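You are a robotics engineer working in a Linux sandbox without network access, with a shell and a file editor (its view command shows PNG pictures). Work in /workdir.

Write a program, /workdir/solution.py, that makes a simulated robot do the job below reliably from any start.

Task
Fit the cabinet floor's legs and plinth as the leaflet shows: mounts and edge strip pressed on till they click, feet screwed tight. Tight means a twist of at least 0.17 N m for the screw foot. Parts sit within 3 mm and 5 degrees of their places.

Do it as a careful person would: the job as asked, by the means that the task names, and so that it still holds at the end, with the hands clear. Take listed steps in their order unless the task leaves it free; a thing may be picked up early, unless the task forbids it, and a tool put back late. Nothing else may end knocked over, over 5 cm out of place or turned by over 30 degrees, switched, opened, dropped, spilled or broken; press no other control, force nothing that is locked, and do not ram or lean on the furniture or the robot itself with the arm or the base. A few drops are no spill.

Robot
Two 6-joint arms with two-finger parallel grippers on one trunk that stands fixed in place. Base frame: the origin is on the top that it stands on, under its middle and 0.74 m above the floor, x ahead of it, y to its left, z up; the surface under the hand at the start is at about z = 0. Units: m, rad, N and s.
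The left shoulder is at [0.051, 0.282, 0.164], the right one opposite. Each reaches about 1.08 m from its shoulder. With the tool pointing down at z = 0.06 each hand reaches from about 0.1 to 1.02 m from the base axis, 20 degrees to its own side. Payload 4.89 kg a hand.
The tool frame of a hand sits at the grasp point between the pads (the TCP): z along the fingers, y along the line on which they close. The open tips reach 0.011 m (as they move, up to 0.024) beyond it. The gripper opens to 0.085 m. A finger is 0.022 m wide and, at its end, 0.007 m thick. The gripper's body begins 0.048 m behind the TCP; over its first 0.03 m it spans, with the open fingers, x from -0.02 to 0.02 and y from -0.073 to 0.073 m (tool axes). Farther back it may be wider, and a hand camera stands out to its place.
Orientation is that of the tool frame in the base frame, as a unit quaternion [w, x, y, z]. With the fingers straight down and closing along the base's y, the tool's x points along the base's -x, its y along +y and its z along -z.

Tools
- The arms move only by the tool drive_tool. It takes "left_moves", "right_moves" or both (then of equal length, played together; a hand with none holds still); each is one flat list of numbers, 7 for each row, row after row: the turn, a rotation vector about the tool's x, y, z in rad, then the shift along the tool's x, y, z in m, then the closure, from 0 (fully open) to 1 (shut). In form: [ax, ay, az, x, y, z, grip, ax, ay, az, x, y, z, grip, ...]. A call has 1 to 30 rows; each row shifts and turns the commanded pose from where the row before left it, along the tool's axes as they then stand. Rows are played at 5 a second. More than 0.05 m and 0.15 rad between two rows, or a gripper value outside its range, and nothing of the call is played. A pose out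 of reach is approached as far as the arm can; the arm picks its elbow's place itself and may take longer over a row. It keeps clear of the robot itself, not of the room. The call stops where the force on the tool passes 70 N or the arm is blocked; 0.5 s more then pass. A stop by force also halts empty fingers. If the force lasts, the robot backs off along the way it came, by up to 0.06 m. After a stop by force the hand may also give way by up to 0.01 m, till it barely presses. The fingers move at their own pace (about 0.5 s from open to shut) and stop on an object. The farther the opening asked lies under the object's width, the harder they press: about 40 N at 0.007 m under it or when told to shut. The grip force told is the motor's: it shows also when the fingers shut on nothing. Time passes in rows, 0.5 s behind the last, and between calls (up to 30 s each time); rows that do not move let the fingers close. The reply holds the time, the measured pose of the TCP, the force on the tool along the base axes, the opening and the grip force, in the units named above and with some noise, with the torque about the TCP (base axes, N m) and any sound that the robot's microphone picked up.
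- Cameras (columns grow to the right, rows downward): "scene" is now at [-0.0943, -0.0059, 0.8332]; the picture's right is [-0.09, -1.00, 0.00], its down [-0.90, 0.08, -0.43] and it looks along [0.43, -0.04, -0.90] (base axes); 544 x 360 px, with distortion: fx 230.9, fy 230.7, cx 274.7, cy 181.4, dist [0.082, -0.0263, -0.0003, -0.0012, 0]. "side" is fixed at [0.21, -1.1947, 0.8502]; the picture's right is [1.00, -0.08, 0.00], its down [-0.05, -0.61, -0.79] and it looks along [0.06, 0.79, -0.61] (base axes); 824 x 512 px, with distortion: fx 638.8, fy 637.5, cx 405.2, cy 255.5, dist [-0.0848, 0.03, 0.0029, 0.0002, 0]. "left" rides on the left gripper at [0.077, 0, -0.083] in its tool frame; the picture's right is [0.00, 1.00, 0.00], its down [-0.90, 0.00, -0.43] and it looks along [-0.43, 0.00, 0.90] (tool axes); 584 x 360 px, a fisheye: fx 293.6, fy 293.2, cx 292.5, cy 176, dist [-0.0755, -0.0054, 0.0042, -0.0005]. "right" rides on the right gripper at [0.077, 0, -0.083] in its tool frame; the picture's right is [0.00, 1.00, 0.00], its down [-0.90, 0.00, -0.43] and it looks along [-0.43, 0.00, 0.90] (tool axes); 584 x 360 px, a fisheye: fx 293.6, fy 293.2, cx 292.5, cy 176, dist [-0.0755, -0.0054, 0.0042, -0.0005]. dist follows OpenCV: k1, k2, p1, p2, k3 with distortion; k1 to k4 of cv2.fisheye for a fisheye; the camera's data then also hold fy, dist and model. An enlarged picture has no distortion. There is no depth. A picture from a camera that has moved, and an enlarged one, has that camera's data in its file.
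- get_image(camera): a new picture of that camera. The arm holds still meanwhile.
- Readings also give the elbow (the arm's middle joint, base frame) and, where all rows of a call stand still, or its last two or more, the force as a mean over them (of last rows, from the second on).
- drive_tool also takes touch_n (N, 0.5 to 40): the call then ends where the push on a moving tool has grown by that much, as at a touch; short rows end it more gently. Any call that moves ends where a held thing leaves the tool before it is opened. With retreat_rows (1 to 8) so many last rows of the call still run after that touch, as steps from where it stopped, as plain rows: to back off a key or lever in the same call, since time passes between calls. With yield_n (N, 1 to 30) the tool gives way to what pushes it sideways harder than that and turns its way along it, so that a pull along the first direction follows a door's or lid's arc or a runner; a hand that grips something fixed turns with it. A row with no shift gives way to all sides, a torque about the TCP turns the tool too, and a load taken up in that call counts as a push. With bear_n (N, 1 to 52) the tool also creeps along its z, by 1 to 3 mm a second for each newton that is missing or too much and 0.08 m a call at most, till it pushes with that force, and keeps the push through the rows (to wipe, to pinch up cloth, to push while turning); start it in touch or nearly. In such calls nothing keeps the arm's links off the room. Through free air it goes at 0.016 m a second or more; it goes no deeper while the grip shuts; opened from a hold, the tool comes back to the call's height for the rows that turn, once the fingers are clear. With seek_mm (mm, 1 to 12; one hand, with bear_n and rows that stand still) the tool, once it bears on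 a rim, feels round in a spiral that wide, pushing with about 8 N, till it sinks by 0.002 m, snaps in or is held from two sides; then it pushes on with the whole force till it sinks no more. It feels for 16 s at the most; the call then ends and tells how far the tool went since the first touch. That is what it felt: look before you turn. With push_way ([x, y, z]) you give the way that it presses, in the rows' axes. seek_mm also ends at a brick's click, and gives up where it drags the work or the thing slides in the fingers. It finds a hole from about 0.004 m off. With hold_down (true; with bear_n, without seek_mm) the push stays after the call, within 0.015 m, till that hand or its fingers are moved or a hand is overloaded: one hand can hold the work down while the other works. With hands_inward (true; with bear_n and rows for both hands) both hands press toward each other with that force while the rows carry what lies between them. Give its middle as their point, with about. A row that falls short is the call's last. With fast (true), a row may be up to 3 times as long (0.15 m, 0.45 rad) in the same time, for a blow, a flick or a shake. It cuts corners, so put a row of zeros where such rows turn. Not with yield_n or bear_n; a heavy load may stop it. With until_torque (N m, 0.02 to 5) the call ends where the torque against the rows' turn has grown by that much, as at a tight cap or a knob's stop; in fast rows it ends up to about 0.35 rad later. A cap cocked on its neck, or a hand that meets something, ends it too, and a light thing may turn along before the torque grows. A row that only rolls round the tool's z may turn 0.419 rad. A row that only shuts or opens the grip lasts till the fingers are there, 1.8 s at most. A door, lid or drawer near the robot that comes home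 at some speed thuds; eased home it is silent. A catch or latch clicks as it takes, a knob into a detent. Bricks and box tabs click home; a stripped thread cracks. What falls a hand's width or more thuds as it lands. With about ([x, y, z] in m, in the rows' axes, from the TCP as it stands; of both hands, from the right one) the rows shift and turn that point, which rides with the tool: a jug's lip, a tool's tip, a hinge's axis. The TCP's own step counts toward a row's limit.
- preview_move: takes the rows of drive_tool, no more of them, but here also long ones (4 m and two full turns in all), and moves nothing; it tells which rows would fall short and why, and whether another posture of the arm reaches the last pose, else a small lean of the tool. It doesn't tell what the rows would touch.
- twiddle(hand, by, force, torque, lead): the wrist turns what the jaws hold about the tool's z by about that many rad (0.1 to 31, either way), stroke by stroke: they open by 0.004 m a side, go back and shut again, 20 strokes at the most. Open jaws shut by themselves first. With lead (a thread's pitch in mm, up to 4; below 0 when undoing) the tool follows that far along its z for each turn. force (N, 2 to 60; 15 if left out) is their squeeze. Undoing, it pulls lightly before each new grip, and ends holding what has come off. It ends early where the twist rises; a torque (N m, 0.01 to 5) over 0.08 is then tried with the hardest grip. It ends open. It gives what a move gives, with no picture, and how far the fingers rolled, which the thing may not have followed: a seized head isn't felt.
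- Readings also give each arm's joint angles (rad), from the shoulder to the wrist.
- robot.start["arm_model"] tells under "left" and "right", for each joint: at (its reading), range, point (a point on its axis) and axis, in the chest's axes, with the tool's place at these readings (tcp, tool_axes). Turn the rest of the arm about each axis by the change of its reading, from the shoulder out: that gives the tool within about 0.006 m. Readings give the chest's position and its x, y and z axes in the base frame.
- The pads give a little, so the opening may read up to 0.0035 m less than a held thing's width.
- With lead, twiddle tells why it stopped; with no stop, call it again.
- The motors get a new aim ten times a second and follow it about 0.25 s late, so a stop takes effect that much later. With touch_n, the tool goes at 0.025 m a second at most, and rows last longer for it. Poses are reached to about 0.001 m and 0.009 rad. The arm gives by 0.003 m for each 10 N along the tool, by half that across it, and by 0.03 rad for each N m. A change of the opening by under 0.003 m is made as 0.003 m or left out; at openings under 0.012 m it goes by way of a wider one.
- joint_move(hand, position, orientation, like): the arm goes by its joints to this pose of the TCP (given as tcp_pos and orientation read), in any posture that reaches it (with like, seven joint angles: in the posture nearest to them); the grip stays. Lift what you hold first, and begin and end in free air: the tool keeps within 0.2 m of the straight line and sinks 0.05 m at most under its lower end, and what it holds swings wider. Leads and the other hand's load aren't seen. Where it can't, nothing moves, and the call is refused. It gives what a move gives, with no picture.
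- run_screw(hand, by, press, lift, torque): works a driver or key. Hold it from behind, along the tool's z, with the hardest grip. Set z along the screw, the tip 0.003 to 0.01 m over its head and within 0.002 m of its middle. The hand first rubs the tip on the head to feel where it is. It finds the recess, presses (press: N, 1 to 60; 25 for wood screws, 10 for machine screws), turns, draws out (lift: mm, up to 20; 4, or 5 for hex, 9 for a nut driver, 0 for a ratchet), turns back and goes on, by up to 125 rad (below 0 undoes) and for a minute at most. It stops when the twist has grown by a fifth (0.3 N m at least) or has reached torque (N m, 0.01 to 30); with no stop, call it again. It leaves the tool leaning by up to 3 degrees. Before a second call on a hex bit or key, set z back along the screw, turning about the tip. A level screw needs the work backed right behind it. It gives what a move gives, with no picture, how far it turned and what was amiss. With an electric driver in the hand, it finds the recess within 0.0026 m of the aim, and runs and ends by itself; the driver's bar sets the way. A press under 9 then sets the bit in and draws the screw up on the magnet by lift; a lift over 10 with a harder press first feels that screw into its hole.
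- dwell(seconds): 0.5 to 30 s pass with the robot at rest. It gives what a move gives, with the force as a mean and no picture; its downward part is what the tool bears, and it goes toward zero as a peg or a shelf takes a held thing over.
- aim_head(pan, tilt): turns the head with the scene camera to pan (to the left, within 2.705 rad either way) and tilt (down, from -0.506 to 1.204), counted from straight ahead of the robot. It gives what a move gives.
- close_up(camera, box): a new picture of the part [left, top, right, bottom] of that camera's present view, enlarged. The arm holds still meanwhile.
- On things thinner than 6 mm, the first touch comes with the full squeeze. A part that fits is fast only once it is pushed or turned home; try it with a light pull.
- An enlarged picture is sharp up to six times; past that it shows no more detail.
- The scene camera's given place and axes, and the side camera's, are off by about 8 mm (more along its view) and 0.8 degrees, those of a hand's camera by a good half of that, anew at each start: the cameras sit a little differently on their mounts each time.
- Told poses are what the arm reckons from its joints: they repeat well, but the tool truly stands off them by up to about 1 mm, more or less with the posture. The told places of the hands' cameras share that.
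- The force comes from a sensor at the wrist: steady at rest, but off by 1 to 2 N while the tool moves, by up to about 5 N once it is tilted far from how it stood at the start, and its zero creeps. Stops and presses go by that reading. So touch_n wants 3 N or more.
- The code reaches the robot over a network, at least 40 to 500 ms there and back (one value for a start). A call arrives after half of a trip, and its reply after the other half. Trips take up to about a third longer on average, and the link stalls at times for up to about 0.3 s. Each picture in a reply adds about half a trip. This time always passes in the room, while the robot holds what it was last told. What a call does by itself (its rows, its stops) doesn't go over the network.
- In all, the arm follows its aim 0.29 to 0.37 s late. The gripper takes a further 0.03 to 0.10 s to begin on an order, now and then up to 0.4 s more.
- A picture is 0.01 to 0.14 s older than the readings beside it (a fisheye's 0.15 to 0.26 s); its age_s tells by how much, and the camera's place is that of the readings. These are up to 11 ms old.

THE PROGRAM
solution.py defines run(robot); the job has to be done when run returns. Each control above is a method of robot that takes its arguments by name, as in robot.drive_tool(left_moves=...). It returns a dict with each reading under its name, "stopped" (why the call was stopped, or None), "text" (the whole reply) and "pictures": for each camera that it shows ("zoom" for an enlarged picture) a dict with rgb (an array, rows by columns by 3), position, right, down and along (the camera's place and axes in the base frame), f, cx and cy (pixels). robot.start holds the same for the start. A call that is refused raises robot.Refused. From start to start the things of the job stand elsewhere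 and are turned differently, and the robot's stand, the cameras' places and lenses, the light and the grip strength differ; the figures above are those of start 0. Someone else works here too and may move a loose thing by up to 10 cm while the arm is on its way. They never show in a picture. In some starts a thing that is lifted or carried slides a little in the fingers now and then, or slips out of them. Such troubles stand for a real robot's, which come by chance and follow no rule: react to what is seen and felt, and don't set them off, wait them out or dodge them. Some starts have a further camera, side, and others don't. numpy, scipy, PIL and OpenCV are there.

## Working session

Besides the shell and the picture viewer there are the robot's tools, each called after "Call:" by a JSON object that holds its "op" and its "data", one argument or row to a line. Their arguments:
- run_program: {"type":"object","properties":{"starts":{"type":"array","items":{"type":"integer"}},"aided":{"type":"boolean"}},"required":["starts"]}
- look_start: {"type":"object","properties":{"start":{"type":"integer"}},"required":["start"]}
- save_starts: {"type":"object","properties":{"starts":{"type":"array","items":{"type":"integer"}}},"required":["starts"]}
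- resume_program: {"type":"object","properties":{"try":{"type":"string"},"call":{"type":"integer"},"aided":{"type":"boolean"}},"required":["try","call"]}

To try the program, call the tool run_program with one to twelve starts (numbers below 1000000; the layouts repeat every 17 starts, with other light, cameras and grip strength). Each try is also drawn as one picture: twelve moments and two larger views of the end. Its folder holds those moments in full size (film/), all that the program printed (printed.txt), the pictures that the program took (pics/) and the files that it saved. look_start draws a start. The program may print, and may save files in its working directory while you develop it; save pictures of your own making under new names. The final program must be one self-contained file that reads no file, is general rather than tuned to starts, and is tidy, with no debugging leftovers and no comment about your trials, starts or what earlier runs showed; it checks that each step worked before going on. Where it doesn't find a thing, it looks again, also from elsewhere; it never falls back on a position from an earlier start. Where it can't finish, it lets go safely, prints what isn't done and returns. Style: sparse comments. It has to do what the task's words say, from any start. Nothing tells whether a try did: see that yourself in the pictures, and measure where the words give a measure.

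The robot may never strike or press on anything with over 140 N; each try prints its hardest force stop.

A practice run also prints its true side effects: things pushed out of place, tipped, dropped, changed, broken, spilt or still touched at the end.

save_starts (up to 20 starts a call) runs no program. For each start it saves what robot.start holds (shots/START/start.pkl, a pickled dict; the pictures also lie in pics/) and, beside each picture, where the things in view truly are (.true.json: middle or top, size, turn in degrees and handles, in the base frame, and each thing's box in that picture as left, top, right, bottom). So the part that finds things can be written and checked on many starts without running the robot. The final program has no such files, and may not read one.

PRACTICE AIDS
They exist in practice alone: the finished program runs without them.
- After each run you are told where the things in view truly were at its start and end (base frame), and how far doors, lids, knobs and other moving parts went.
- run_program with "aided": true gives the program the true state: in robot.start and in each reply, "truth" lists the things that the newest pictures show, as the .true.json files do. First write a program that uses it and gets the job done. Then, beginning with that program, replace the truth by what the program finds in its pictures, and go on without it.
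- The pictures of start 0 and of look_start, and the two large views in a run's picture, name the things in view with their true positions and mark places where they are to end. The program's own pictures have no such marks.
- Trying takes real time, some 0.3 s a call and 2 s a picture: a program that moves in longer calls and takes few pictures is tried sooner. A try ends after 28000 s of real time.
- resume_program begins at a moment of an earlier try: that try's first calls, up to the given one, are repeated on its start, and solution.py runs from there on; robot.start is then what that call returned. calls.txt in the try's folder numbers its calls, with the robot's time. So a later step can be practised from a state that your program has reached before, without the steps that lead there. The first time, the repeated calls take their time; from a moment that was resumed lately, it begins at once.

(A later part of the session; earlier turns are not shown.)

```bash
cd /workdir && cat src/a_geom.py src/b_solid.py src/d_kit.py src/e_view.py
```

```text
import math
import re

import cv2
import numpy as np
from scipy.spatial.transform import Rotation

X, Y, Z = np.eye(3)


# ---------------------------------------------------------------- geometry

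def unit(v):
    v = np.asarray(v, float)
    return v / np.maximum(np.linalg.norm(v, axis=-1, keepdims=True), 1e-12)


def rot(v):
    return cv2.Rodrigues(np.asarray(v, float).reshape(3, 1))[0]


def rotvec(R):
    return Rotation.from_matrix(R).as_rotvec()


def pose(R=None, p=(0, 0, 0)):
    T = np.eye(4)
    if R is not None:
        T[:3, :3] = R
    T[:3, 3] = p
    return T


def inv(T):
    return pose(T[:3, :3].T, -T[:3, :3].T @ T[:3, 3])


def apply(T, pts):
    return np.asarray(pts, float) @ T[:3, :3].T + T[:3, 3]


def shift(x=0.0, y=0.0, z=0.0):
    return pose(None, (x, y, z))


def spin(angle):
    return pose(rot(Z * angle))


def moved(T, by):
    return pose(T[:3, :3], T[:3, 3] + by)


def flat_pose(x, y, z, yaw):
    return pose(rot(Z * yaw), (x, y, z))


def heading(angle):
    return np.array([math.cos(angle), math.sin(angle), 0.0])


def yaw_of(T):
    return math.atan2(T[1, 0], T[0, 0])


def wrap(angle, period=2 * math.pi):
    return (angle + period / 2) % period - period / 2


def angle_between(a, b):
    return math.acos(float(np.clip(unit(a) @ unit(b), -1, 1)))


def frame(z, y):
    z = unit(z)
    y = unit(y - z * (y @ z))
    return np.column_stack([np.cross(y, z), y, z])


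def apart(A, B):
    return np.linalg.norm(A[:3, 3] - B[:3, 3]), np.linalg.norm(rotvec(A[:3, :3].T @ B[:3, :3]))


def line(A, B, step=0.04, turn=0.13):
    dist, ang = apart(A, B)
    n = max(1, math.ceil(dist / step), math.ceil(ang / turn))
    w = rotvec(A[:3, :3].T @ B[:3, :3])
    return [pose(A[:3, :3] @ rot(w * k / n), A[:3, 3] + (B[:3, 3] - A[:3, 3]) * k / n) for k in range(1, n + 1)]


def ring(radius, z, n=24, centre=(0, 0)):
    a = np.arange(n) * 2 * math.pi / n
    return np.column_stack([centre[0] + radius * np.cos(a), centre[1] + radius * np.sin(a), np.full(n, z)])


# ---------------------------------------------------------------- solids

class Solid:
    """A box with rounded upright edges; a cylinder and a capsule are special cases."""

    def __init__(self, T, half, corner=0.0, grow=0.0, bevel=(0.0, 0.0)):
        self.T, self.half, self.corner, self.grow, self.bevel = T, np.array(half, float), corner, grow, bevel
        self.reach = np.abs(T[:3, :3]) @ self.half + grow

    def at(self, T, grow=0.0):
        return Solid(T @ self.T, self.half, self.corner, self.grow + grow, self.bevel)

    def distance(self, pts):
        d = np.abs((pts - self.T[:3, 3]) @ self.T[:3, :3]) - self.half
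        x, y, z = d[..., 0] + self.corner, d[..., 1] + self.corner, d[..., 2]
        r = np.hypot(np.maximum(x, 0), np.maximum(y, 0)) + np.minimum(np.maximum(x, y), 0) - self.corner
        return np.hypot(np.maximum(r, 0), np.maximum(z, 0)) + np.minimum(np.maximum(r, z), 0) - self.grow

    def corners(self, n=32):
        a = (np.arange(n if self.corner else 4) + 0.5) * 2 * math.pi / (n if self.corner else 4)
        way = np.column_stack([np.cos(a), np.sin(a)])
        core, h = np.sign(way) * (self.half[:2] - self.corner), self.half[2]
        levels = []
        for sign, bevel in zip((-1, 1), self.bevel):
            levels += [(self.corner - bevel, sign * h)] + [(self.corner, sign * (h - bevel))] * (bevel > 0)
        return apply(self.T, np.vstack([np.column_stack([core + r * way, np.full(len(a), z)]) for r, z in levels]))

    def edges(self, spacing):
        """Points along all edges, each with the two faces' normals, the outward way and the edge's way."""
        v = self.corners().reshape(-1, 32 if self.corner else 4, 3)
        ahead = np.roll(v, -1, 1)
        sides, cap = unit(np.cross((ahead - v)[:-1], v[1:] - v[:-1])), self.T[:3, 2] + 0 * v[:1]
        faces = np.vstack([-cap, sides, cap])
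        a, b, one, other = (np.vstack(pair).reshape(-1, 3) for pair in (
            (v, v[:-1]), (ahead, v[1:]), (faces[:-1], sides), (faces[1:], np.roll(sides, 1, 1))))
        counts = np.ceil(np.linalg.norm(b - a, axis=1) / spacing).astype(int)
        share = np.concatenate([(np.arange(n) + 0.5) / n for n in counts])
        out = np.repeat(np.stack([a, one, other, one + other, b - a], 1), counts, 0)
        out[:, 0] += share[:, None] * out[:, 4]
        return out


def box(x, y, z, corner=0.0, bevel=(0.0, 0.0)):
    span = np.array([np.array([-s, s]) if np.isscalar(s) else s for s in (x, y, z)], float)
    return Solid(pose(None, span.mean(1)), np.abs(span[:, 1] - span[:, 0]) / 2, corner, bevel=bevel)


def cylinder(r, z, x=0.0, y=0.0, bevel=(0.0, 0.0)):
    return box((x - r, x + r), (y - r, y + r), z, r, bevel)


def capsule(a, b, r):
    along = np.subtract(b, a)
    R = frame(along, np.eye(3)[np.argmin(np.abs(along))])
    return Solid(pose(R, np.add(a, b) / 2), (0, 0, np.linalg.norm(along) / 2), grow=r)


def gaps(solids, pts, radii=0.0, most=0.05):
    """Distance of each ball from the nearest solid, capped at most."""
    shape = pts.shape[:-1]
    radii = np.broadcast_to(radii, shape).ravel()
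    pts = pts.reshape(-1, 3)
    out = np.full(len(pts), most)
    x, y, z = np.ascontiguousarray(pts.T)
    span, low, high = radii + most, pts.min(0), pts.max(0)
    widest = span.max()
    for s in solids:
        c, e = s.T[:3, 3], s.reach
        if (c - e - widest > high).any() or (c + e + widest < low).any():
            continue
        near = np.flatnonzero(np.abs(y - c[1]) < span + e[1])
        near = near[(np.abs(x[near] - c[0]) < span[near] + e[0]) & (np.abs(z[near] - c[2]) < span[near] + e[2])]
        if len(near):
            out[near] = np.minimum(out[near], s.distance(pts[near]) - radii[near])
    return out.reshape(shape)


# ---------------------------------------------------------------- the kit and its surroundings

class Kind:
    """A shape with its colour, the turn after which it looks the same, and how many there are."""

    def __init__(self, name, colour, solids, period, count=1, sides=None):
        self.name, self.colour, self.solids, self.period, self.count = name, colour, solids, period, count
        self.sides = sides or colour
        self.corners = [s.corners() for s in solids]
        pts = np.vstack(self.corners)
        self.middle = (pts.min(0) + pts.max(0)) / 2
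        self.radius = np.linalg.norm(pts - self.middle, axis=1).max()
        self.edges = np.vstack([s.edges(0.0015 if self.radius < 0.1 else 0.003) for s in solids])
        self.rests = [self.resting(np.eye(3))]
        self.stable = list(self.rests)

    def resting(self, R, level=0.0):
        """The pose, centred over the origin, in which the thing touches a level surface."""
        T = pose(R, -R @ self.middle)
        return moved(T, Z * (level - apply(T, np.vstack(self.corners))[:, 2].min()))

    def balls(self, T):
        """Small balls over the thing's surface, for checking the way while it is carried."""
        pts = self.edges[:, 0]
        pts = pts[np.unique(np.floor(pts / 0.012 + 0.5), axis=0, return_index=True)[1]]
        return np.column_stack([apply(T, pts), np.tile((0.0015, 0.001), (len(pts), 1))])


class Thing:
    def __init__(self, kind, T, score=0.0):
        self.kind, self.T, self.views, self.score, self.backing = kind, T, [], score, 0.0

    def centre(self):
        return apply(self.T, self.kind.middle)

    def solids(self, grow=0.0):
        return [s.at(self.T, grow) for s in self.kind.solids]


def tipped(degrees, roll=0.0):
    return rot(X * math.radians(degrees)) @ rot(Z * math.radians(roll))


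SEATS = [(x, y) for y in (-0.052, 0.052) for x in (-0.105, 0.105)]
HOLES = [(x + side, y) for x, y in SEATS for side in (-0.016, 0.016)]

PANEL = Kind("panel", "white", [box(0.15, 0.1, (-0.018, 0))], 2 * math.pi)
MOUNT = Kind("mount", "dark", [box(0.029, 0.021, (0, 0.0045), 0.008), cylinder(0.017, (0.0045, 0.05), bevel=(0, 0.001))]
             + [cylinder(0.005, (-0.011, 0), x, bevel=(0.0017, 0)) for x in (-0.016, 0.016)], math.pi, 4)
CLIP = Kind("clip", "red", [cylinder(0.022, (0, 0.022)), box(0.012, (-0.0486, -0.018), (0, 0.0035)),
                            box(0.012, (-0.0317, -0.028), (0, 0.03)), box(0.012, (-0.049, -0.0448), (0, 0.03))],
            2 * math.pi, 2)
FOOT = Kind("foot", "grey", [cylinder(0.0115, (0, 0.016), bevel=(0.002, 0)), cylinder(0.017, (0.016, 0.044)),
                             cylinder(0.0258, (0.044, 0.056))], 0, 4)
BOARD = Kind("board", "brown", [box(0.148, 0.006, (0, 0.078))], math.pi)
STRIP = Kind("strip", "grey", [box(0.1515, 0.00925, (0, 0.015))], math.pi, sides="pale")
BLOCK = Kind("block", "wood", [box(0.079, 0.079, (0, 0.024))], math.pi / 2, 2)
CARTON = Kind("carton", "grey", [box(0.055, 0.04, (0, 0.06))], math.pi)
LEAFLET = Kind("leaflet", "grey", [box(0.21, 0.002, (0, 0.297)).at(pose(tipped(-27), (0, -0.095, 0.001))),
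                                   box(0.21, 0.0965, (0, 0.004))], 2 * math.pi)
STAND = [box(0.108, 0.021, (-0.008, 0.02))]
PROP = [box(0.21, (0.02, 0.1), (0, 0.22)), box(0.21, (-0.035, 0.1), (0, 0.11))]

# The ways in which each thing may lie, the usual ones first.
PANEL.rests = [PANEL.resting(np.eye(3), 0.003)]
BOARD.rests = [BOARD.resting(np.eye(3), 0.008)] + BOARD.rests
FOOT.rests += [FOOT.resting(tipped(72)), FOOT.resting(tipped(180))]
MOUNT.rests = [MOUNT.resting(tipped(95)), MOUNT.resting(tipped(0), 0.013), MOUNT.resting(tipped(32)),
               MOUNT.resting(tipped(105, 90)), MOUNT.resting(tipped(180)), MOUNT.resting(tipped(90), 0.011)]
CLIP.rests += [CLIP.resting(tipped(172)), CLIP.resting(tipped(90) @ rot(Z * 1.37)), CLIP.resting(tipped(90) @ rot(Z * -1.37))]
MOUNT.stable = [MOUNT.rests[0], MOUNT.rests[2]]
FOOT.stable = FOOT.rests + [FOOT.resting(tipped(72, roll)) for roll in range(30, 180, 30)]


def panel_edges():
    """The top's rim, seen from behind or against the brown front, and the holes."""
    rim = PANEL.edges[(PANEL.edges[:, 0, 2] > -1e-6)]
    rim[rim[:, 0, 1] < -0.0999, 1] = -Z
    way = ring(1, 0, 16)
    return np.vstack([rim] + [np.stack([0.0056 * way + (x, y, 0), 0 * way - Z, 0 * way + Z, -way, np.cross(Z, way)], 1)
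                              for x, y in HOLES])


PANEL.edges = panel_edges()
BLOCK.edges = BLOCK.edges[BLOCK.edges[:, 0, 2] > 0.0239]
BLOCK.edges[:, 1:3] = Z, -Z


# ---------------------------------------------------------------- pictures

def above(value, level, soft):
    return np.clip(0.5 + (value - level) / (2 * soft), 0, 1)


# Each rule takes brightness, redness and yellowness as log ratios, with the bare bench at zero.
COLOURS = {
    "bench": lambda l, a, b: above(-np.abs(a), -0.08, 0.02) * above(-np.abs(b), -0.1, 0.02),
    "dark": lambda l, a, b: above(-1.22 * np.exp(l) - a - b, -0.58, 0.08) * above(a - b, -0.12, 0.05),
    "grey": lambda l, a, b: above(-b - 0.05 * l, 0.1, 0.035) * above(a - b, -0.08, 0.04) * above(l, -1.2, 0.2),
    "pale": lambda l, a, b: np.maximum(COLOURS["grey"](l, a, b), 0.45 * above(-np.abs(a + 0.06), -0.08, 0.02)
                                       * above(-np.abs(b + 0.07), -0.08, 0.02) * above(l, -0.6, 0.1)),
    "white": lambda l, a, b: above(l, -0.12, 0.12) * above(-a - b, 0.15, 0.06),
    "red": lambda l, a, b: above(a, 0.22, 0.07) * above(a - b, 0.14, 0.04),
    "brown": lambda l, a, b: above(a - b, 0.07, 0.03) * above(a, -0.02, 0.03) * above(-a, -0.28 + 0.08 * l, 0.06),
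    "wood": lambda l, a, b: above(l, 0.06, 0.06) * above(b, -0.09, 0.04),
    "blue": lambda l, a, b: above(-b, 0.42, 0.08),
}


class Eye:
    """How a hand's camera really sits, relative to where it is said to be."""

    def __init__(self):
        self.T, self.tone = np.eye(4), np.array([5.24, 0.13, 0.23])


class View:
    """A picture with its camera's place; the robot's own body is masked out."""

    def __init__(self, picture, eye, robot=()):
        u, _, vt = np.linalg.svd(np.column_stack([picture["right"], picture["down"], picture["along"]]))
        self.told, self.eye, self.maps = pose(u @ vt, picture["position"]), eye, {}
        self.focal = np.array([picture["f"], picture.get("fy", picture["f"])])
        self.centre = np.array([picture["cx"], picture["cy"]])
        self.bend = picture["dist"] if picture.get("model") == "fisheye" else None
        self.rgb = cv2.GaussianBlur(np.asarray(picture["rgb"], np.float32), (0, 0), 0.7)
        self.robot = robot
        self.mask()
        r, g, b = cv2.split(np.log(self.rgb + 4))
        self.shades = np.dstack([g, r - g, g - b])
        some = self.shades[2::4, 2::4]
        bench = (np.abs(some - (5.1, 0.14, 0.27)) < (0.7, 0.09, 0.14)).all(2)
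        if bench.mean() > 0.04 and self.bend is not None:
            eye.tone = np.median(some[bench], 0)
        self.shades -= eye.tone.astype(np.float32)
        spread = lambda m: cv2.GaussianBlur(m.astype(np.float32), (0, 0), self.focal[0] / 28)
        self.shades[..., 0] -= cv2.resize(spread(some[..., 0] * bench) / (spread(bench) + 0.02), g.shape[::-1])

    @property
    def T(self):
        return self.told @ self.eye.T

    def project(self, pts):
        T = self.T
        c = (pts - T[:3, 3]) @ T[:3, :3]
        if self.bend is None:
            return c[..., :2] / np.maximum(c[..., 2:], 1e-3) * self.focal + self.centre
        r = np.hypot(c[..., 0], c[..., 1]) + 1e-12
        t = np.minimum(np.arctan2(r, c[..., 2]), 1.6)
        return c[..., :2] * (t * np.polyval([*self.bend[::-1], 1], t * t) / r)[..., None] * self.focal + self.centre

    def mask(self):
        self.open = np.zeros(self.rgb.shape[:2], np.float32)
        cv2.circle(self.open, np.int32(self.centre), int(0.95 * self.focal[0]) if self.bend is not None else 2000, 1, -1)
        self.open[:2] = self.open[-2:] = self.open[:, :2] = self.open[:, -2:] = 0
        for s in self.robot:
            beads = apply(s.T, np.outer(np.linspace(-1, 1, 1 + math.ceil(4 * s.half[2] / s.grow)), s.half))
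            way = beads - self.T[:3, 3]
            far = np.linalg.norm(way, axis=1)
            for uv, d, ahead in zip(self.project(beads), far, way @ self.T[:3, 2]):
                if ahead > 0.2 * d and d > 1.2 * s.grow:
                    cv2.circle(self.open, np.int32(uv.round()), int(self.focal[0] * math.asin(s.grow / d) + 4), 0, -1)

    def colour(self, name):
        if name not in self.maps:
            self.maps[name] = COLOURS[name](*cv2.split(self.shades)).astype(np.float32)
        return self.maps[name]


def sample(image, uv):
    uv = np.asarray(uv, np.float32)
    out = cv2.remap(image, uv.reshape(len(uv), -1, 2), None, cv2.INTER_LINEAR)
    return out.reshape(uv.shape[:-1] + image.shape[2:])


RAY = 0.003 + 0.3 * np.linspace(0, 1, 36) ** 2.2


def hidden(pts, camera, solids, steps=RAY):
    """Whether a solid lies on the line of sight to each point."""
    if not len(pts) or not solids:
        return np.zeros(len(pts), bool)
    way = camera - pts
    steps = np.minimum(steps, np.linalg.norm(way, axis=1, keepdims=True))
    return (gaps(solids, pts[:, None] + unit(way)[:, None] * steps[..., None], most=1e-4) < 0).any(1)
```

```bash
cd /workdir && cat src/f_fit.py src/g_find.py src/i_survey.py
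```

```text
# ---------------------------------------------------------------- fitting a shape to the edges in pictures

def outline(thing, view, others):
    """The visible points of a thing's outline, with the outward way of each in the picture."""
    camera, e = view.T[:3, 3], thing.kind.edges
    facing = np.einsum("ijk,ik->ij", e[:, 1:3], apply(inv(thing.T), camera) - e[:, 0]) > 0
    e = e[facing[:, 0] != facing[:, 1]] @ thing.T[:3, :3].T
    pts = e[:, 0] + thing.T[:3, 3]
    if len(pts):
        uv = view.project(pts)
        keep = np.unique(np.floor(uv / 3) @ (1, 4096), return_index=True)[1]
        keep = keep[sample(view.open, uv[keep]) > 0.99]
        e, pts = e[keep], pts[keep]
    out = unit(np.cross(camera - pts, e[:, 4]))
    out *= np.sign((out * e[:, 3]).sum(1))[:, None]
    keep = ~hidden(pts, camera, others)
    if len(thing.kind.solids) > 1:
        keep &= ~hidden(pts + 0.0012 * out, camera, thing.solids(), np.arange(-0.06, 0.06, 0.003))
    pts, along, out = pts[keep], unit(e[keep, 4]), out[keep]
    uv = view.project(pts)
    normal = unit((view.project(pts + 1e-4 * along) - uv)[:, ::-1] * (1, -1))
    return pts, normal * np.sign(((view.project(pts + 1e-4 * out) - uv) * normal).sum(1))[:, None]


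def find_edges(view, pts, normal, colour, reach):
    """Offset, in pixels along each normal, of the best step out of the colour; NaN where there is none."""
    reach = np.clip(reach * view.focal[0] / np.linalg.norm(pts - view.T[:3, 3], axis=1, keepdims=True), 2.5, 30)
    s = np.arange(-int(reach.max()) - 4, int(reach.max()) + 5)
    uv = view.project(pts)[:, None] + normal[:, None] * s[:, None]
    step = np.linalg.norm(np.gradient(sample(view.rgb, uv), axis=1), axis=2)
    inside, clear = sample(view.colour(colour), uv), sample(view.open, uv)
    before, after = (np.roll(inside, 2 * k, 1) + np.roll(inside, 3 * k, 1) for k in (1, -1))
    peak = (step >= np.roll(step, 1, 1)) & (step > np.roll(step, -1, 1)) & (np.abs(s) <= reach) & (clear > 0.99)
    score = peak * np.sqrt(step) * before / 2 * (1 - 0.35 * after) * np.exp(-0.7 * (s / reach) ** 2)
    i, j = np.arange(len(pts)), np.clip(score.argmax(1), 1, len(s) - 2)
    a, b, c = step[i, j - 1], step[i, j], step[i, j + 1]
    return np.where((score[i, j] > 0.5) & (b > 2.5), s[j] + (a - c) / np.minimum(2 * (a - 2 * b + c), -1e-6), np.nan), reach[:, 0]


def fit(things, views, others, spread, reach=0.008, axes=np.eye(3), eyes=()):
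    """Moves the things as one body onto their edges. spread is the doubt beforehand: three turns and three
    shifts in the given axes. Any eyes are calibrated as well. Returns, for each view, the points that were
    looked for and those that were found."""
    first = 6 + 6 * len(eyes)
    doubt = np.r_[spread, [0.01, 0.01, 0.01, 0.005, 0.005, 0.005] * len(eyes), [0.0004, 0.0004, 0.0004, 0.4] * len(views)]
    x, counts = np.zeros(len(doubt)), np.zeros((len(views), 2))
    for stage, span in enumerate(reach * np.array([1, 0.7, 0.4, 0.2, 0.1, 0.1])):
        rows, misses, scales, weights, owner = [], [], [], [], []
        pivot = things[0].centre()
        counts[:] = 0
        for k, view in enumerate(views):
            for thing in things:
                pts, normal = outline(thing, view, others + [s for t in things if t is not thing for s in t.solids()])
                if len(pts) < 3:
                    continue
                slope = np.column_stack([((view.project(pts + 1e-5 * d) - view.project(pts)) * normal).sum(1) * 1e5
                                         for d in np.eye(3)])
                miss, pixels = find_edges(view, pts, normal, thing.kind.sides, span)
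                J = np.zeros((len(pts), len(x)))
                J[:, :6] = np.hstack([np.cross(pts - pivot, slope) @ axes, slope @ axes])
                if view.eye in eyes:
                    R, at = view.T[:3, :3], 6 + 6 * eyes.index(view.eye)
                    J[:, at:at + 6] = -np.hstack([np.cross(pts - view.T[:3, 3], slope) @ R, slope @ R])
                J[:, first + 4 * k:][:, :4] = np.column_stack([slope, np.full(len(pts), thing is things[0])])
                ok = ~np.isnan(miss)
                counts[k, 0] += len(pts)
                rows.append(J[ok])
                misses.append((miss - J[:, first:] @ x[first:])[ok])
                scales.append(np.maximum(0.25 * pixels[ok], 0.6))
                weights.append(np.full(ok.sum(), 4 * min(1, 40 / len(pts))))
                owner.append(np.full(ok.sum(), k))
        if not rows:
            break
        J, miss, scale, weight, owner = map(np.concatenate, (rows, misses, scales, weights, owner))
        step = np.zeros(len(x))
        for _ in range(5):
            w = weight * (0.6 / scale) ** 2 / (1 + ((miss - J @ step) / scale) ** 2)
            step = np.linalg.solve(J.T @ (J * w[:, None]) + np.diag(doubt ** -2), J.T @ (w * miss) - x / doubt ** 2)
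        x += step
        counts[:, 1] = np.bincount(owner, np.abs(miss - J @ step) < 1.2, len(views))
        change = shift(*pivot) @ pose(rot(axes @ step[:3]), axes @ step[3:6]) @ shift(*-pivot)
        for thing in things:
            thing.T = change @ thing.T
        for eye, d in zip(eyes, step[6:first].reshape(-1, 6)):
            eye.T = eye.T @ pose(rot(d[:3]), d[3:])
    return counts


def support(counts):
    return counts[:, 1].sum() / (counts[:, 0].sum() + 5)


# ---------------------------------------------------------------- finding things by their silhouettes

def level_grid(centre, cell, half):
    x, y = np.meshgrid(*(np.arange(-n, n + 1) * cell for n in half))
    return np.add(centre, np.dstack([x, y, 0 * x]))


def find_bench(views):
    """The rectangle of the plane z = 0 that holds the most bench and the least of anything else."""
    grid = level_grid((0.35, 0, 0), 0.01, (65, 100)).reshape(-1, 3)
    seen = shown = 0
    for view in views:
        uv = view.project(grid)
        clear = sample(view.open, uv)
        seen, shown = seen + clear, shown + clear * sample(view.colour("bench"), uv)
    votes, options = (shown - 0.35 * seen) / np.maximum(seen, 1), []
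    for angle in np.radians(np.arange(-44, 46, 2)):
        cells = np.int32((grid @ rot(Z * angle))[:, :2] / 0.01 + 150.5)
        table = np.bincount(cells @ (300, 1), votes, 300 * 300).reshape(300, 300)
        spans = [(0, 300), (120, 180)]
        for axis in 0, 1, 0, 1:
            total = np.r_[0, np.cumsum(np.moveaxis(table, axis, 0)[:, slice(*spans[1 - axis])].sum(1))]
            end = (total - np.minimum.accumulate(total)).argmax()
            spans[axis] = end - total[end::-1].argmin(), end
        options.append((table[slice(*spans[0]), slice(*spans[1])].sum(), angle, (np.array(spans) - 150.5) * 0.01))
    _, angle, (x, y) = max(options, key=lambda o: o[0])
    return box(x + (0.01, -0.01), y + (0.01, -0.01), 1).at(spin(angle))


class Layers:
    """What the views show of one colour, laid on a level grid through the height of a kind of thing."""

    def __init__(self, kind, views, bench, known, centre, span):
        self.kind, self.cell = kind, min(0.001 + kind.radius / 50, 0.006) * (2 if np.max(span) > 0.3 else 1)
        self.centre = np.array([*centre[:2], apply(kind.rests[0], kind.middle)[2]])
        self.half, self.span = int((1.4 * kind.radius + 0.012) / self.cell), np.int32(np.broadcast_to(span, 2) / self.cell)
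        grid = level_grid(self.centre, self.cell, self.span + self.half)
        known = [t for t in known if t.kind is not BLOCK and (t.kind is not PANEL or kind.colour not in ("dark", "red"))]
        self.layers = []
        for view in views:
            camera, uv = view.T[:3, 3], view.project(grid)
            far, height = np.linalg.norm(grid - camera, axis=2), camera[2] - self.centre[2]
            weight = sample(view.open, uv) * above(height / far, 0.5, 0.1) * 0.4 / far
            if height > self.centre[2] + 0.05 and weight.max() > 0.1:
                weight *= bench.distance(camera + (grid - camera) * camera[2] / height) < 0
                for things, grow in (known, 0.002), ([t for t in known if t.kind in (LEAFLET, CARTON)], 0.015):
                    weight *= cv2.dilate(self.shadow(things, camera, far.shape), None, iterations=math.ceil(grow / self.cell)) == 0
                weight = np.float32(weight)
                self.layers.append((camera, weight, weight * sample(view.colour(kind.colour), uv)))
        self.layers = sorted(self.layers, key=lambda layer: -layer[1].sum())[:4 if np.max(span) < 0.3 else None]

    def shadow(self, things, camera, shape):
        mask = np.zeros(shape, np.uint8)
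        for thing in things:
            for pts in thing.kind.corners:
                p = apply(thing.T, pts) - camera
                p = camera + p * ((self.centre[2] - camera[2]) / np.minimum(p[:, 2:], -0.03))
                p = (p - self.centre)[:, :2] / self.cell + (shape[1] // 2, shape[0] // 2)
                cv2.fillConvexPoly(mask, cv2.convexHull(np.int32(p * 16)), 1, cv2.LINE_8, 4)
        return mask

    def merge(self):
        weight, shown = (sum(layer[k] for layer in self.layers) for k in (1, 2))
        seen = np.minimum(weight / 0.5, 1)
        self.layers = [(self.centre + 100 * Z, seen, seen * (shown / (weight + 1e-6)) ** 2)]

    def overlap(self, T):
        """For each shift of the pose over the grid, how well the silhouettes cover the colour, from 0 to 1."""
        thing, size = Thing(self.kind, moved(T, self.centre * (1, 1, 0))), 2 * self.half + 1
        both = either = least = 0
        for camera, weight, shown in self.layers:
            mask = np.float32(self.shadow([thing], camera, (size, size)))
            rim = cv2.dilate(mask, None, iterations=int((0.008 + self.kind.radius / 20) / self.cell))
            mask = (mask + cv2.erode(mask, None)) / 2
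            both = both + cv2.matchTemplate(shown, mask, cv2.TM_CCORR)
            either = either + cv2.matchTemplate(weight, mask, cv2.TM_CCORR) + cv2.matchTemplate(shown, rim - mask, cv2.TM_CCORR)
            least += 0.6 * mask.sum() / len(self.layers)
        return both / np.maximum(either, least + 1)

    def best(self, poses):
        """The score and pose of the best match among the poses and all their shifts."""
        scores = np.array([self.overlap(T) for T in poses])
        return self.pick(poses, scores)[:2]

    def slide(self, T):
        """The pose, moved along the thing's length to where it covers the most of the colour."""
        reach, length = int(0.35 / self.cell), round(2 * self.kind.radius / self.cell)
        pts = apply(T, self.kind.middle + np.outer(np.arange(-reach, reach + 1) * self.cell, X))
        cells = (pts - self.centre)[:, :2] / self.cell + self.span + self.half
        votes = sum(sample(shown - 0.5 * weight, cells) for _, weight, shown in self.layers)
        cover = np.convolve(votes, np.ones(length), "same")
        return T @ shift(self.cell * (np.flatnonzero(cover > cover.max() - 0.5).mean() - reach - (1 - length % 2) / 2))

    def pick(self, poses, scores):
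        k, row, col = np.unravel_index(scores.argmax(), scores.shape)
        x, y = self.centre[:2] + ((col, row) - self.span) * self.cell
        return scores.max(), moved(poses[k], (x, y, 0)), row, col


def turned(kind, rest, arc):
    """The rest at headings so close that the thing's ends move by arc from one to the next."""
    period = kind.period if abs(rest[2, 2]) > 0.999 else 2 * math.pi
    n = max(1, round(period * kind.radius / arc))
    return [spin(period * k / n) @ rest for k in range(n)]


def spots(kind, views, bench, known, count):
    """Likely poses of a kind of thing anywhere on the bench, the best first."""
    layers = Layers(kind, views, bench, known, (0.36, 0), (0.46, 0.8))
    if not layers.layers:
        return []
    layers.merge()
    poses = turned(kind, kind.rests[0], 0.04 if kind.radius < 0.1 or kind is LEAFLET else 0.012)
    scores, out = np.array([layers.overlap(T) for T in poses]), []
    while len(out) < count + 6:
        score, T, row, col = layers.pick(poses, scores)
        if score < 0.12:
            break
        out.append(T)
        n = int(min(1.1 * kind.radius, 0.1) / layers.cell)
        scores[:, max(0, row - n):row + n, max(0, col - n):col + n] = 0
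    return out


def facing_views(thing, views, most=5):
    ways = [view.T[:3, 3] - thing.centre() for view in views]
    near = sorted(range(len(views)), key=lambda k: np.linalg.norm(ways[k]))
    return [views[k] for k in near if unit(ways[k])[2] > 0.4][:most + 3]


def refine(thing, views, bench, known):
    """The thing as fitted to the views, with a score from 0 to 1; it keeps its tilt unless it clearly lies askew."""
    fits, axes = [], rot(Z * yaw_of(thing.T))
    for tilt, lift in [(0.008, 0.0008)] + [(0.15, 0.004)] * (thing.kind in (MOUNT, CLIP, FOOT, STRIP)):
        seen = Thing(thing.kind, thing.T)
        seen.views = views
        spread = [0.008 if thing.kind is STRIP else tilt, tilt, 0.2, 0.005, 0.005, lift]
        counts = fit([seen], views, [s for t in known for s in t.solids()], spread, 0.006, axes)
        layers = Layers(thing.kind, views, bench, known, seen.centre(), 0)
        if counts.any() and layers.layers:
            seen.score = 0.6 * layers.best([moved(seen.T, seen.centre() * (-1, -1, 0))])[0] + 0.4 * support(counts)
            seen.backing = support(counts[:1])
        fits.append(seen)
        if seen.score > 0.85:
            break
    return max(fits, key=lambda t: t.score + 0.04 * (t is fits[0]))


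def propped(T):
    """Poses near a mount's in which it might lean on other things, rolled about its axis and tipped."""
    level = unit(np.cross(Z, T[:3, 2]) + 1e-3 * X)
    turns = [rot(Z * yaw) @ rot(level * tip) @ T[:3, :3] @ rot(Z * roll)
             for yaw in (-0.25, 0, 0.25) for tip in (-0.25, 0, 0.25) for roll in np.arange(8) * math.pi / 8]
    return [MOUNT.resting(R @ rot(Z * math.pi * (R[2, 1] < 0)), lift) for R in turns for lift in (0, 0.006)]


def identify(kind, views, bench, known, T):
    """The thing that best explains the pictures near a likely pose."""
    look = lambda T, span: Layers(kind, views, bench, known, apply(T, kind.middle), span)
    layers = look(T, 0.012 + kind.radius * (0.5 if kind is STRIP else 0.2))
    if not layers.layers:
        return Thing(kind, T)
    if kind.radius < 0.05:
        below = [t.T[2, 3] + t.kind.corners[0][:, 2].max() for t in known if t.kind in (PANEL, BLOCK)
                 and t.solids()[0].distance(layers.centre * (1, 1, 0) + 0.01 * Z) < 0]
        rests = kind.rests + [moved(rest, Z * level) for level in below[:1] for rest in kind.rests[:5]]
        trials = sorted((layers.best(turned(kind, rest, 0.012)) for rest in rests), key=lambda t: -t[0])
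        trials = [t for t in trials[:3] if t[0] > trials[0][0] - 0.12]
    else:
        for step in (0.15, 0.05, 0.02) if kind is LEAFLET else (0.04, 0.015):
            ends = (0, math.pi) if step > 0.1 else (0,)
            trials = [layers.best([spin(yaw_of(T) + k * step + end) @ kind.rests[0] for k in range(-3, 4) for end in ends])]
            T = layers.slide(trials[0][1]) if kind is STRIP else trials[0][1]
            trials, layers = [(trials[0][0], T)], look(T, 0.03)
    things = [Thing(kind, T, score) for score, T in trials]
    if kind not in (LEAFLET, CARTON):
        things = [refine(t, facing_views(t, views), bench, known) if t.score > 0.3 else t for t in things]
    best = max(things, key=lambda t: t.score)
    if kind is MOUNT and 0.5 < best.score < 0.82:
        layers = look(best.T, 0.008)
        for _, T in sorted((layers.best([T]) for T in propped(best.T)), key=lambda t: -t[0])[:4]:
            things.append(refine(Thing(kind, T), facing_views(best, views), bench, known))
    return max(things, key=lambda t: t.score)


def find(kind, views, bench, known, count):
    """Up to count things of a kind that are not among the known ones."""
    found = []
    for T in spots(kind, views, bench, known, count):
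        sure = [t for t in found if t.score > 0.76]
        if len(sure) >= count:
            break
        thing = identify(kind, views, bench, known + sure, T)
        rivals = [t for t in found if np.linalg.norm(thing.centre() - t.centre()) < min(0.8 * kind.radius, 0.1)]
        if thing.score > max([0.3] + [t.score for t in rivals]):
            found = [t for t in found if t not in rivals] + [thing]
    return sorted(found, key=lambda t: -t.score)[:count + 1]


# ---------------------------------------------------------------- getting to know the bench

LOOSE = np.array([0.02, 0.02, 0.06, 0.006, 0.006, 0.0015])
SURE = 0.72


class Bench(Rig):
    def of(self, kind):
        return [t for t in self.things if t.kind is kind]

    def overview(self, hand, x, y, height=0.48):
        along = unit(-Z + 0.8 * (0.38 - x) * X * (x < 0.38))
        q = hand.solve(pose(frame(along, np.cross(along, -Y)), (x, hand.sign * y, height)) @ inv(CAMERA))[0]
        if hand.clearance(q, self.solids(hand), hand.balls())[0] > 0.02:
            try:
                self.travel(hand, q)
                self.note(hand.picture())
            except NoWay:
                pass

    def missing(self, kind):
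        return kind.count - len(self.of(kind))

    def gather(self, kind, least=SURE):
        """Adds the things of a kind that the recent views show; returns the doubtful ones."""
        found = find(kind, self.views, self.top, self.things, self.missing(kind)) if self.missing(kind) else []
        self.things += [t for t in found[:self.missing(kind)] if t.score > least]
        return [t for t in found if t.score <= least]

    def blind_spot(self, near, tried):
        """The place on the bench that the recent views show worst, by preference near a given one."""
        grid = level_grid((0.36, 0, 0.02), 0.04, (10, 20)).reshape(-1, 3)
        solids = self.blockers() + self.fixtures + POST + [s for hand in self.hands for s in hand.base()]
        grid = grid[(self.top.distance(grid) < -0.02) & (gaps(solids, grid) > -0.003)]
        seen = np.zeros(len(grid))
        for view in self.views:
            far = np.linalg.norm(grid - view.T[:3, 3], axis=1)
            clear = sample(view.open, view.project(grid)) * ~hidden(grid + 0.01 * Z, view.T[:3, 3], solids)
            seen += clear * above((view.T[2, 3] - 0.02) / far, 0.6, 0.1) * np.minimum(0.4 / far, 1) ** 2
        want = np.maximum(1.2 - seen, 0.02) * np.exp(-np.linalg.norm(grid - near, axis=1) / 0.25)
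        close = np.exp(-np.linalg.norm(grid[:, None] - np.vstack([grid, *tried]), axis=2) ** 2 / 0.08 ** 2)
        return grid[(close[:, :len(grid)] @ want / (1 + 5 * close[:, len(grid):].sum(1))).argmax()]

    def search(self, kind, near=(0.3, 0, 0), looks=12):
        """Looks about until all things of a kind are known."""
        tried = []
        for _ in range(looks):
            doubtful = self.gather(kind)
            if not self.missing(kind):
                return True
            places = [t.centre() for t in doubtful if t.score > 0.45
                      and sum(np.linalg.norm(t.centre() - p) < 0.04 for p in tried) < 2]
            tried.append(places[0] if places else self.blind_spot(near, tried))
            close = [v for v in self.views if np.linalg.norm(v.T[:3, 3] - tried[-1]) < 0.35]
            self.look(tried[-1], (0.2 if places else 0.3) + kind.radius, unlike=close)
        self.gather(kind, SURE - 0.1)
        return not self.missing(kind)

    def survey(self):
        # Until the tall things are known, the hands stay high and the shoulders do not swing outward.
        self.fixtures = [box(2, 2, (0, 0.07)), box((0.42, 1), 0.6, (0, 0.28))]
        limits = [hand.low[0] for hand in self.hands]
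        for hand in self.hands:
            hand.low[0] = min(hand.q[0] - 0.05, -0.3)
            hand.move(moved(hand.T, Z * max(0.38 - hand.T[2, 3], 0.02)), 0.045, 0)
        for least, *places in ((0.8, (0.43, 0.33), (0.25, 0.1)), (0.8, (0.55, 0.12), (0.36, 0.22, 0.6)),
                               (0.62, (0.3, -0.05), (0.55, 0.4))):
            for hand in sorted(self.hands, key=lambda h: -h.sign * h.T[1, 3]):
                for place in places:
                    self.overview(hand, *place)
            self.top = find_bench(self.views)
            for kind in PANEL, BOARD, LEAFLET:
                self.gather(kind, least if kind is LEAFLET else 0.62)
            if len(self.things) == 3:
                break
        if not self.of(PANEL):
            raise Setback("the panel was not found")
        self.panel = self.of(PANEL)[0]
        self.face_front()
        self.fixtures = [s.at(t.T) for kind, solids in ((BOARD, STAND), (LEAFLET, PROP)) for t in self.of(kind) for s in solids]
        self.fixtures.append(box(2, 2, (0, 0.07)))
        for hand, limit in zip(self.hands, limits):
            hand.low[0] = limit
        for hand in sorted(self.hands, key=lambda h: h.sign * h.T[1, 3]):
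            self.circle_panel(hand)
            self.overview(hand, 0.6, 0.45, 0.45)
            self.overview(hand, 0.28, 0.64, 0.45)
        self.fixtures.pop()
        self.calibrate()
        for kind, least in (BLOCK, 0.55), (MOUNT, SURE), (STRIP, SURE), (CLIP, SURE), (FOOT, SURE), (CARTON, 0.5):
            self.gather(kind, least)
        for kind in BOARD, STRIP, MOUNT, CLIP, FOOT:
            self.search(kind, looks=4)

    def face_front(self):
        """Turns the panel's frame so that the printed arrow points along its -y."""
        arrow = level_grid((0, -0.032, 0), 0.004, (3, 4)).reshape(-1, 3)
        blue = [sum((sample(v.colour("blue"), uv) * sample(v.open, uv)).sum()
                    for v in self.views for uv in [v.project(apply(self.panel.T, arrow * side))]) for side in (1, -1)]
        if blue[1] > blue[0]:
            self.panel.T = self.panel.T @ spin(math.pi)

    def circle_panel(self, hand):
        """Pictures of the panel with the wrist rolled and leaning, which show how the camera sits."""
        centre = self.panel.T[:3, 3]
        places = [centre + (x, y, z) for z in (0.19, 0.24, 0.3) for x, y in ((0, 0), (0.05, 0), (0.05, -0.06 * hand.sign))]
        postures = np.repeat(hand.solve([pose(frame(-Z, Y), p) for p in places])[:, None], 15, 1)
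        postures[..., 5] = np.linspace(-2.1, 2.1, 15)
        free = hand.clearance(postures.reshape(-1, 6), self.solids(hand), hand.balls()).reshape(-1, 15).min(1) > 0.015
        if free.any():
            postures = postures[free][0][::1 if hand.q[5] < 0 else -1]
            self.travel(hand, postures[0], postures[3::3])
            self.note(hand.picture())
            for _ in range(2):
                hand.roll((postures[0] - postures[7])[5] * hand.sign, rest=2)
                self.note(hand.picture())
        leaning = LOOK_TURNS[LOOK_TURNS[:, 2, 2] > -0.8]
        for _ in range(1 if free.any() else 3):
            self.look(centre + 0.06 * Z, 0.22, [hand], self.views[-2:], turns=leaning)

    def calibrate(self):
        eyes = [hand.eye for hand in self.hands]
        for reach in 0.014, 0.004:
            fit([self.panel], self.views, self.blockers([self.panel]), LOOSE, reach, eyes=eyes)
            for view in self.views:
                view.mask()
        self.top = find_bench(self.views)
        for board in self.of(BOARD):
            fit([board], facing_views(board, self.views), self.blockers([board]), LOOSE)
```

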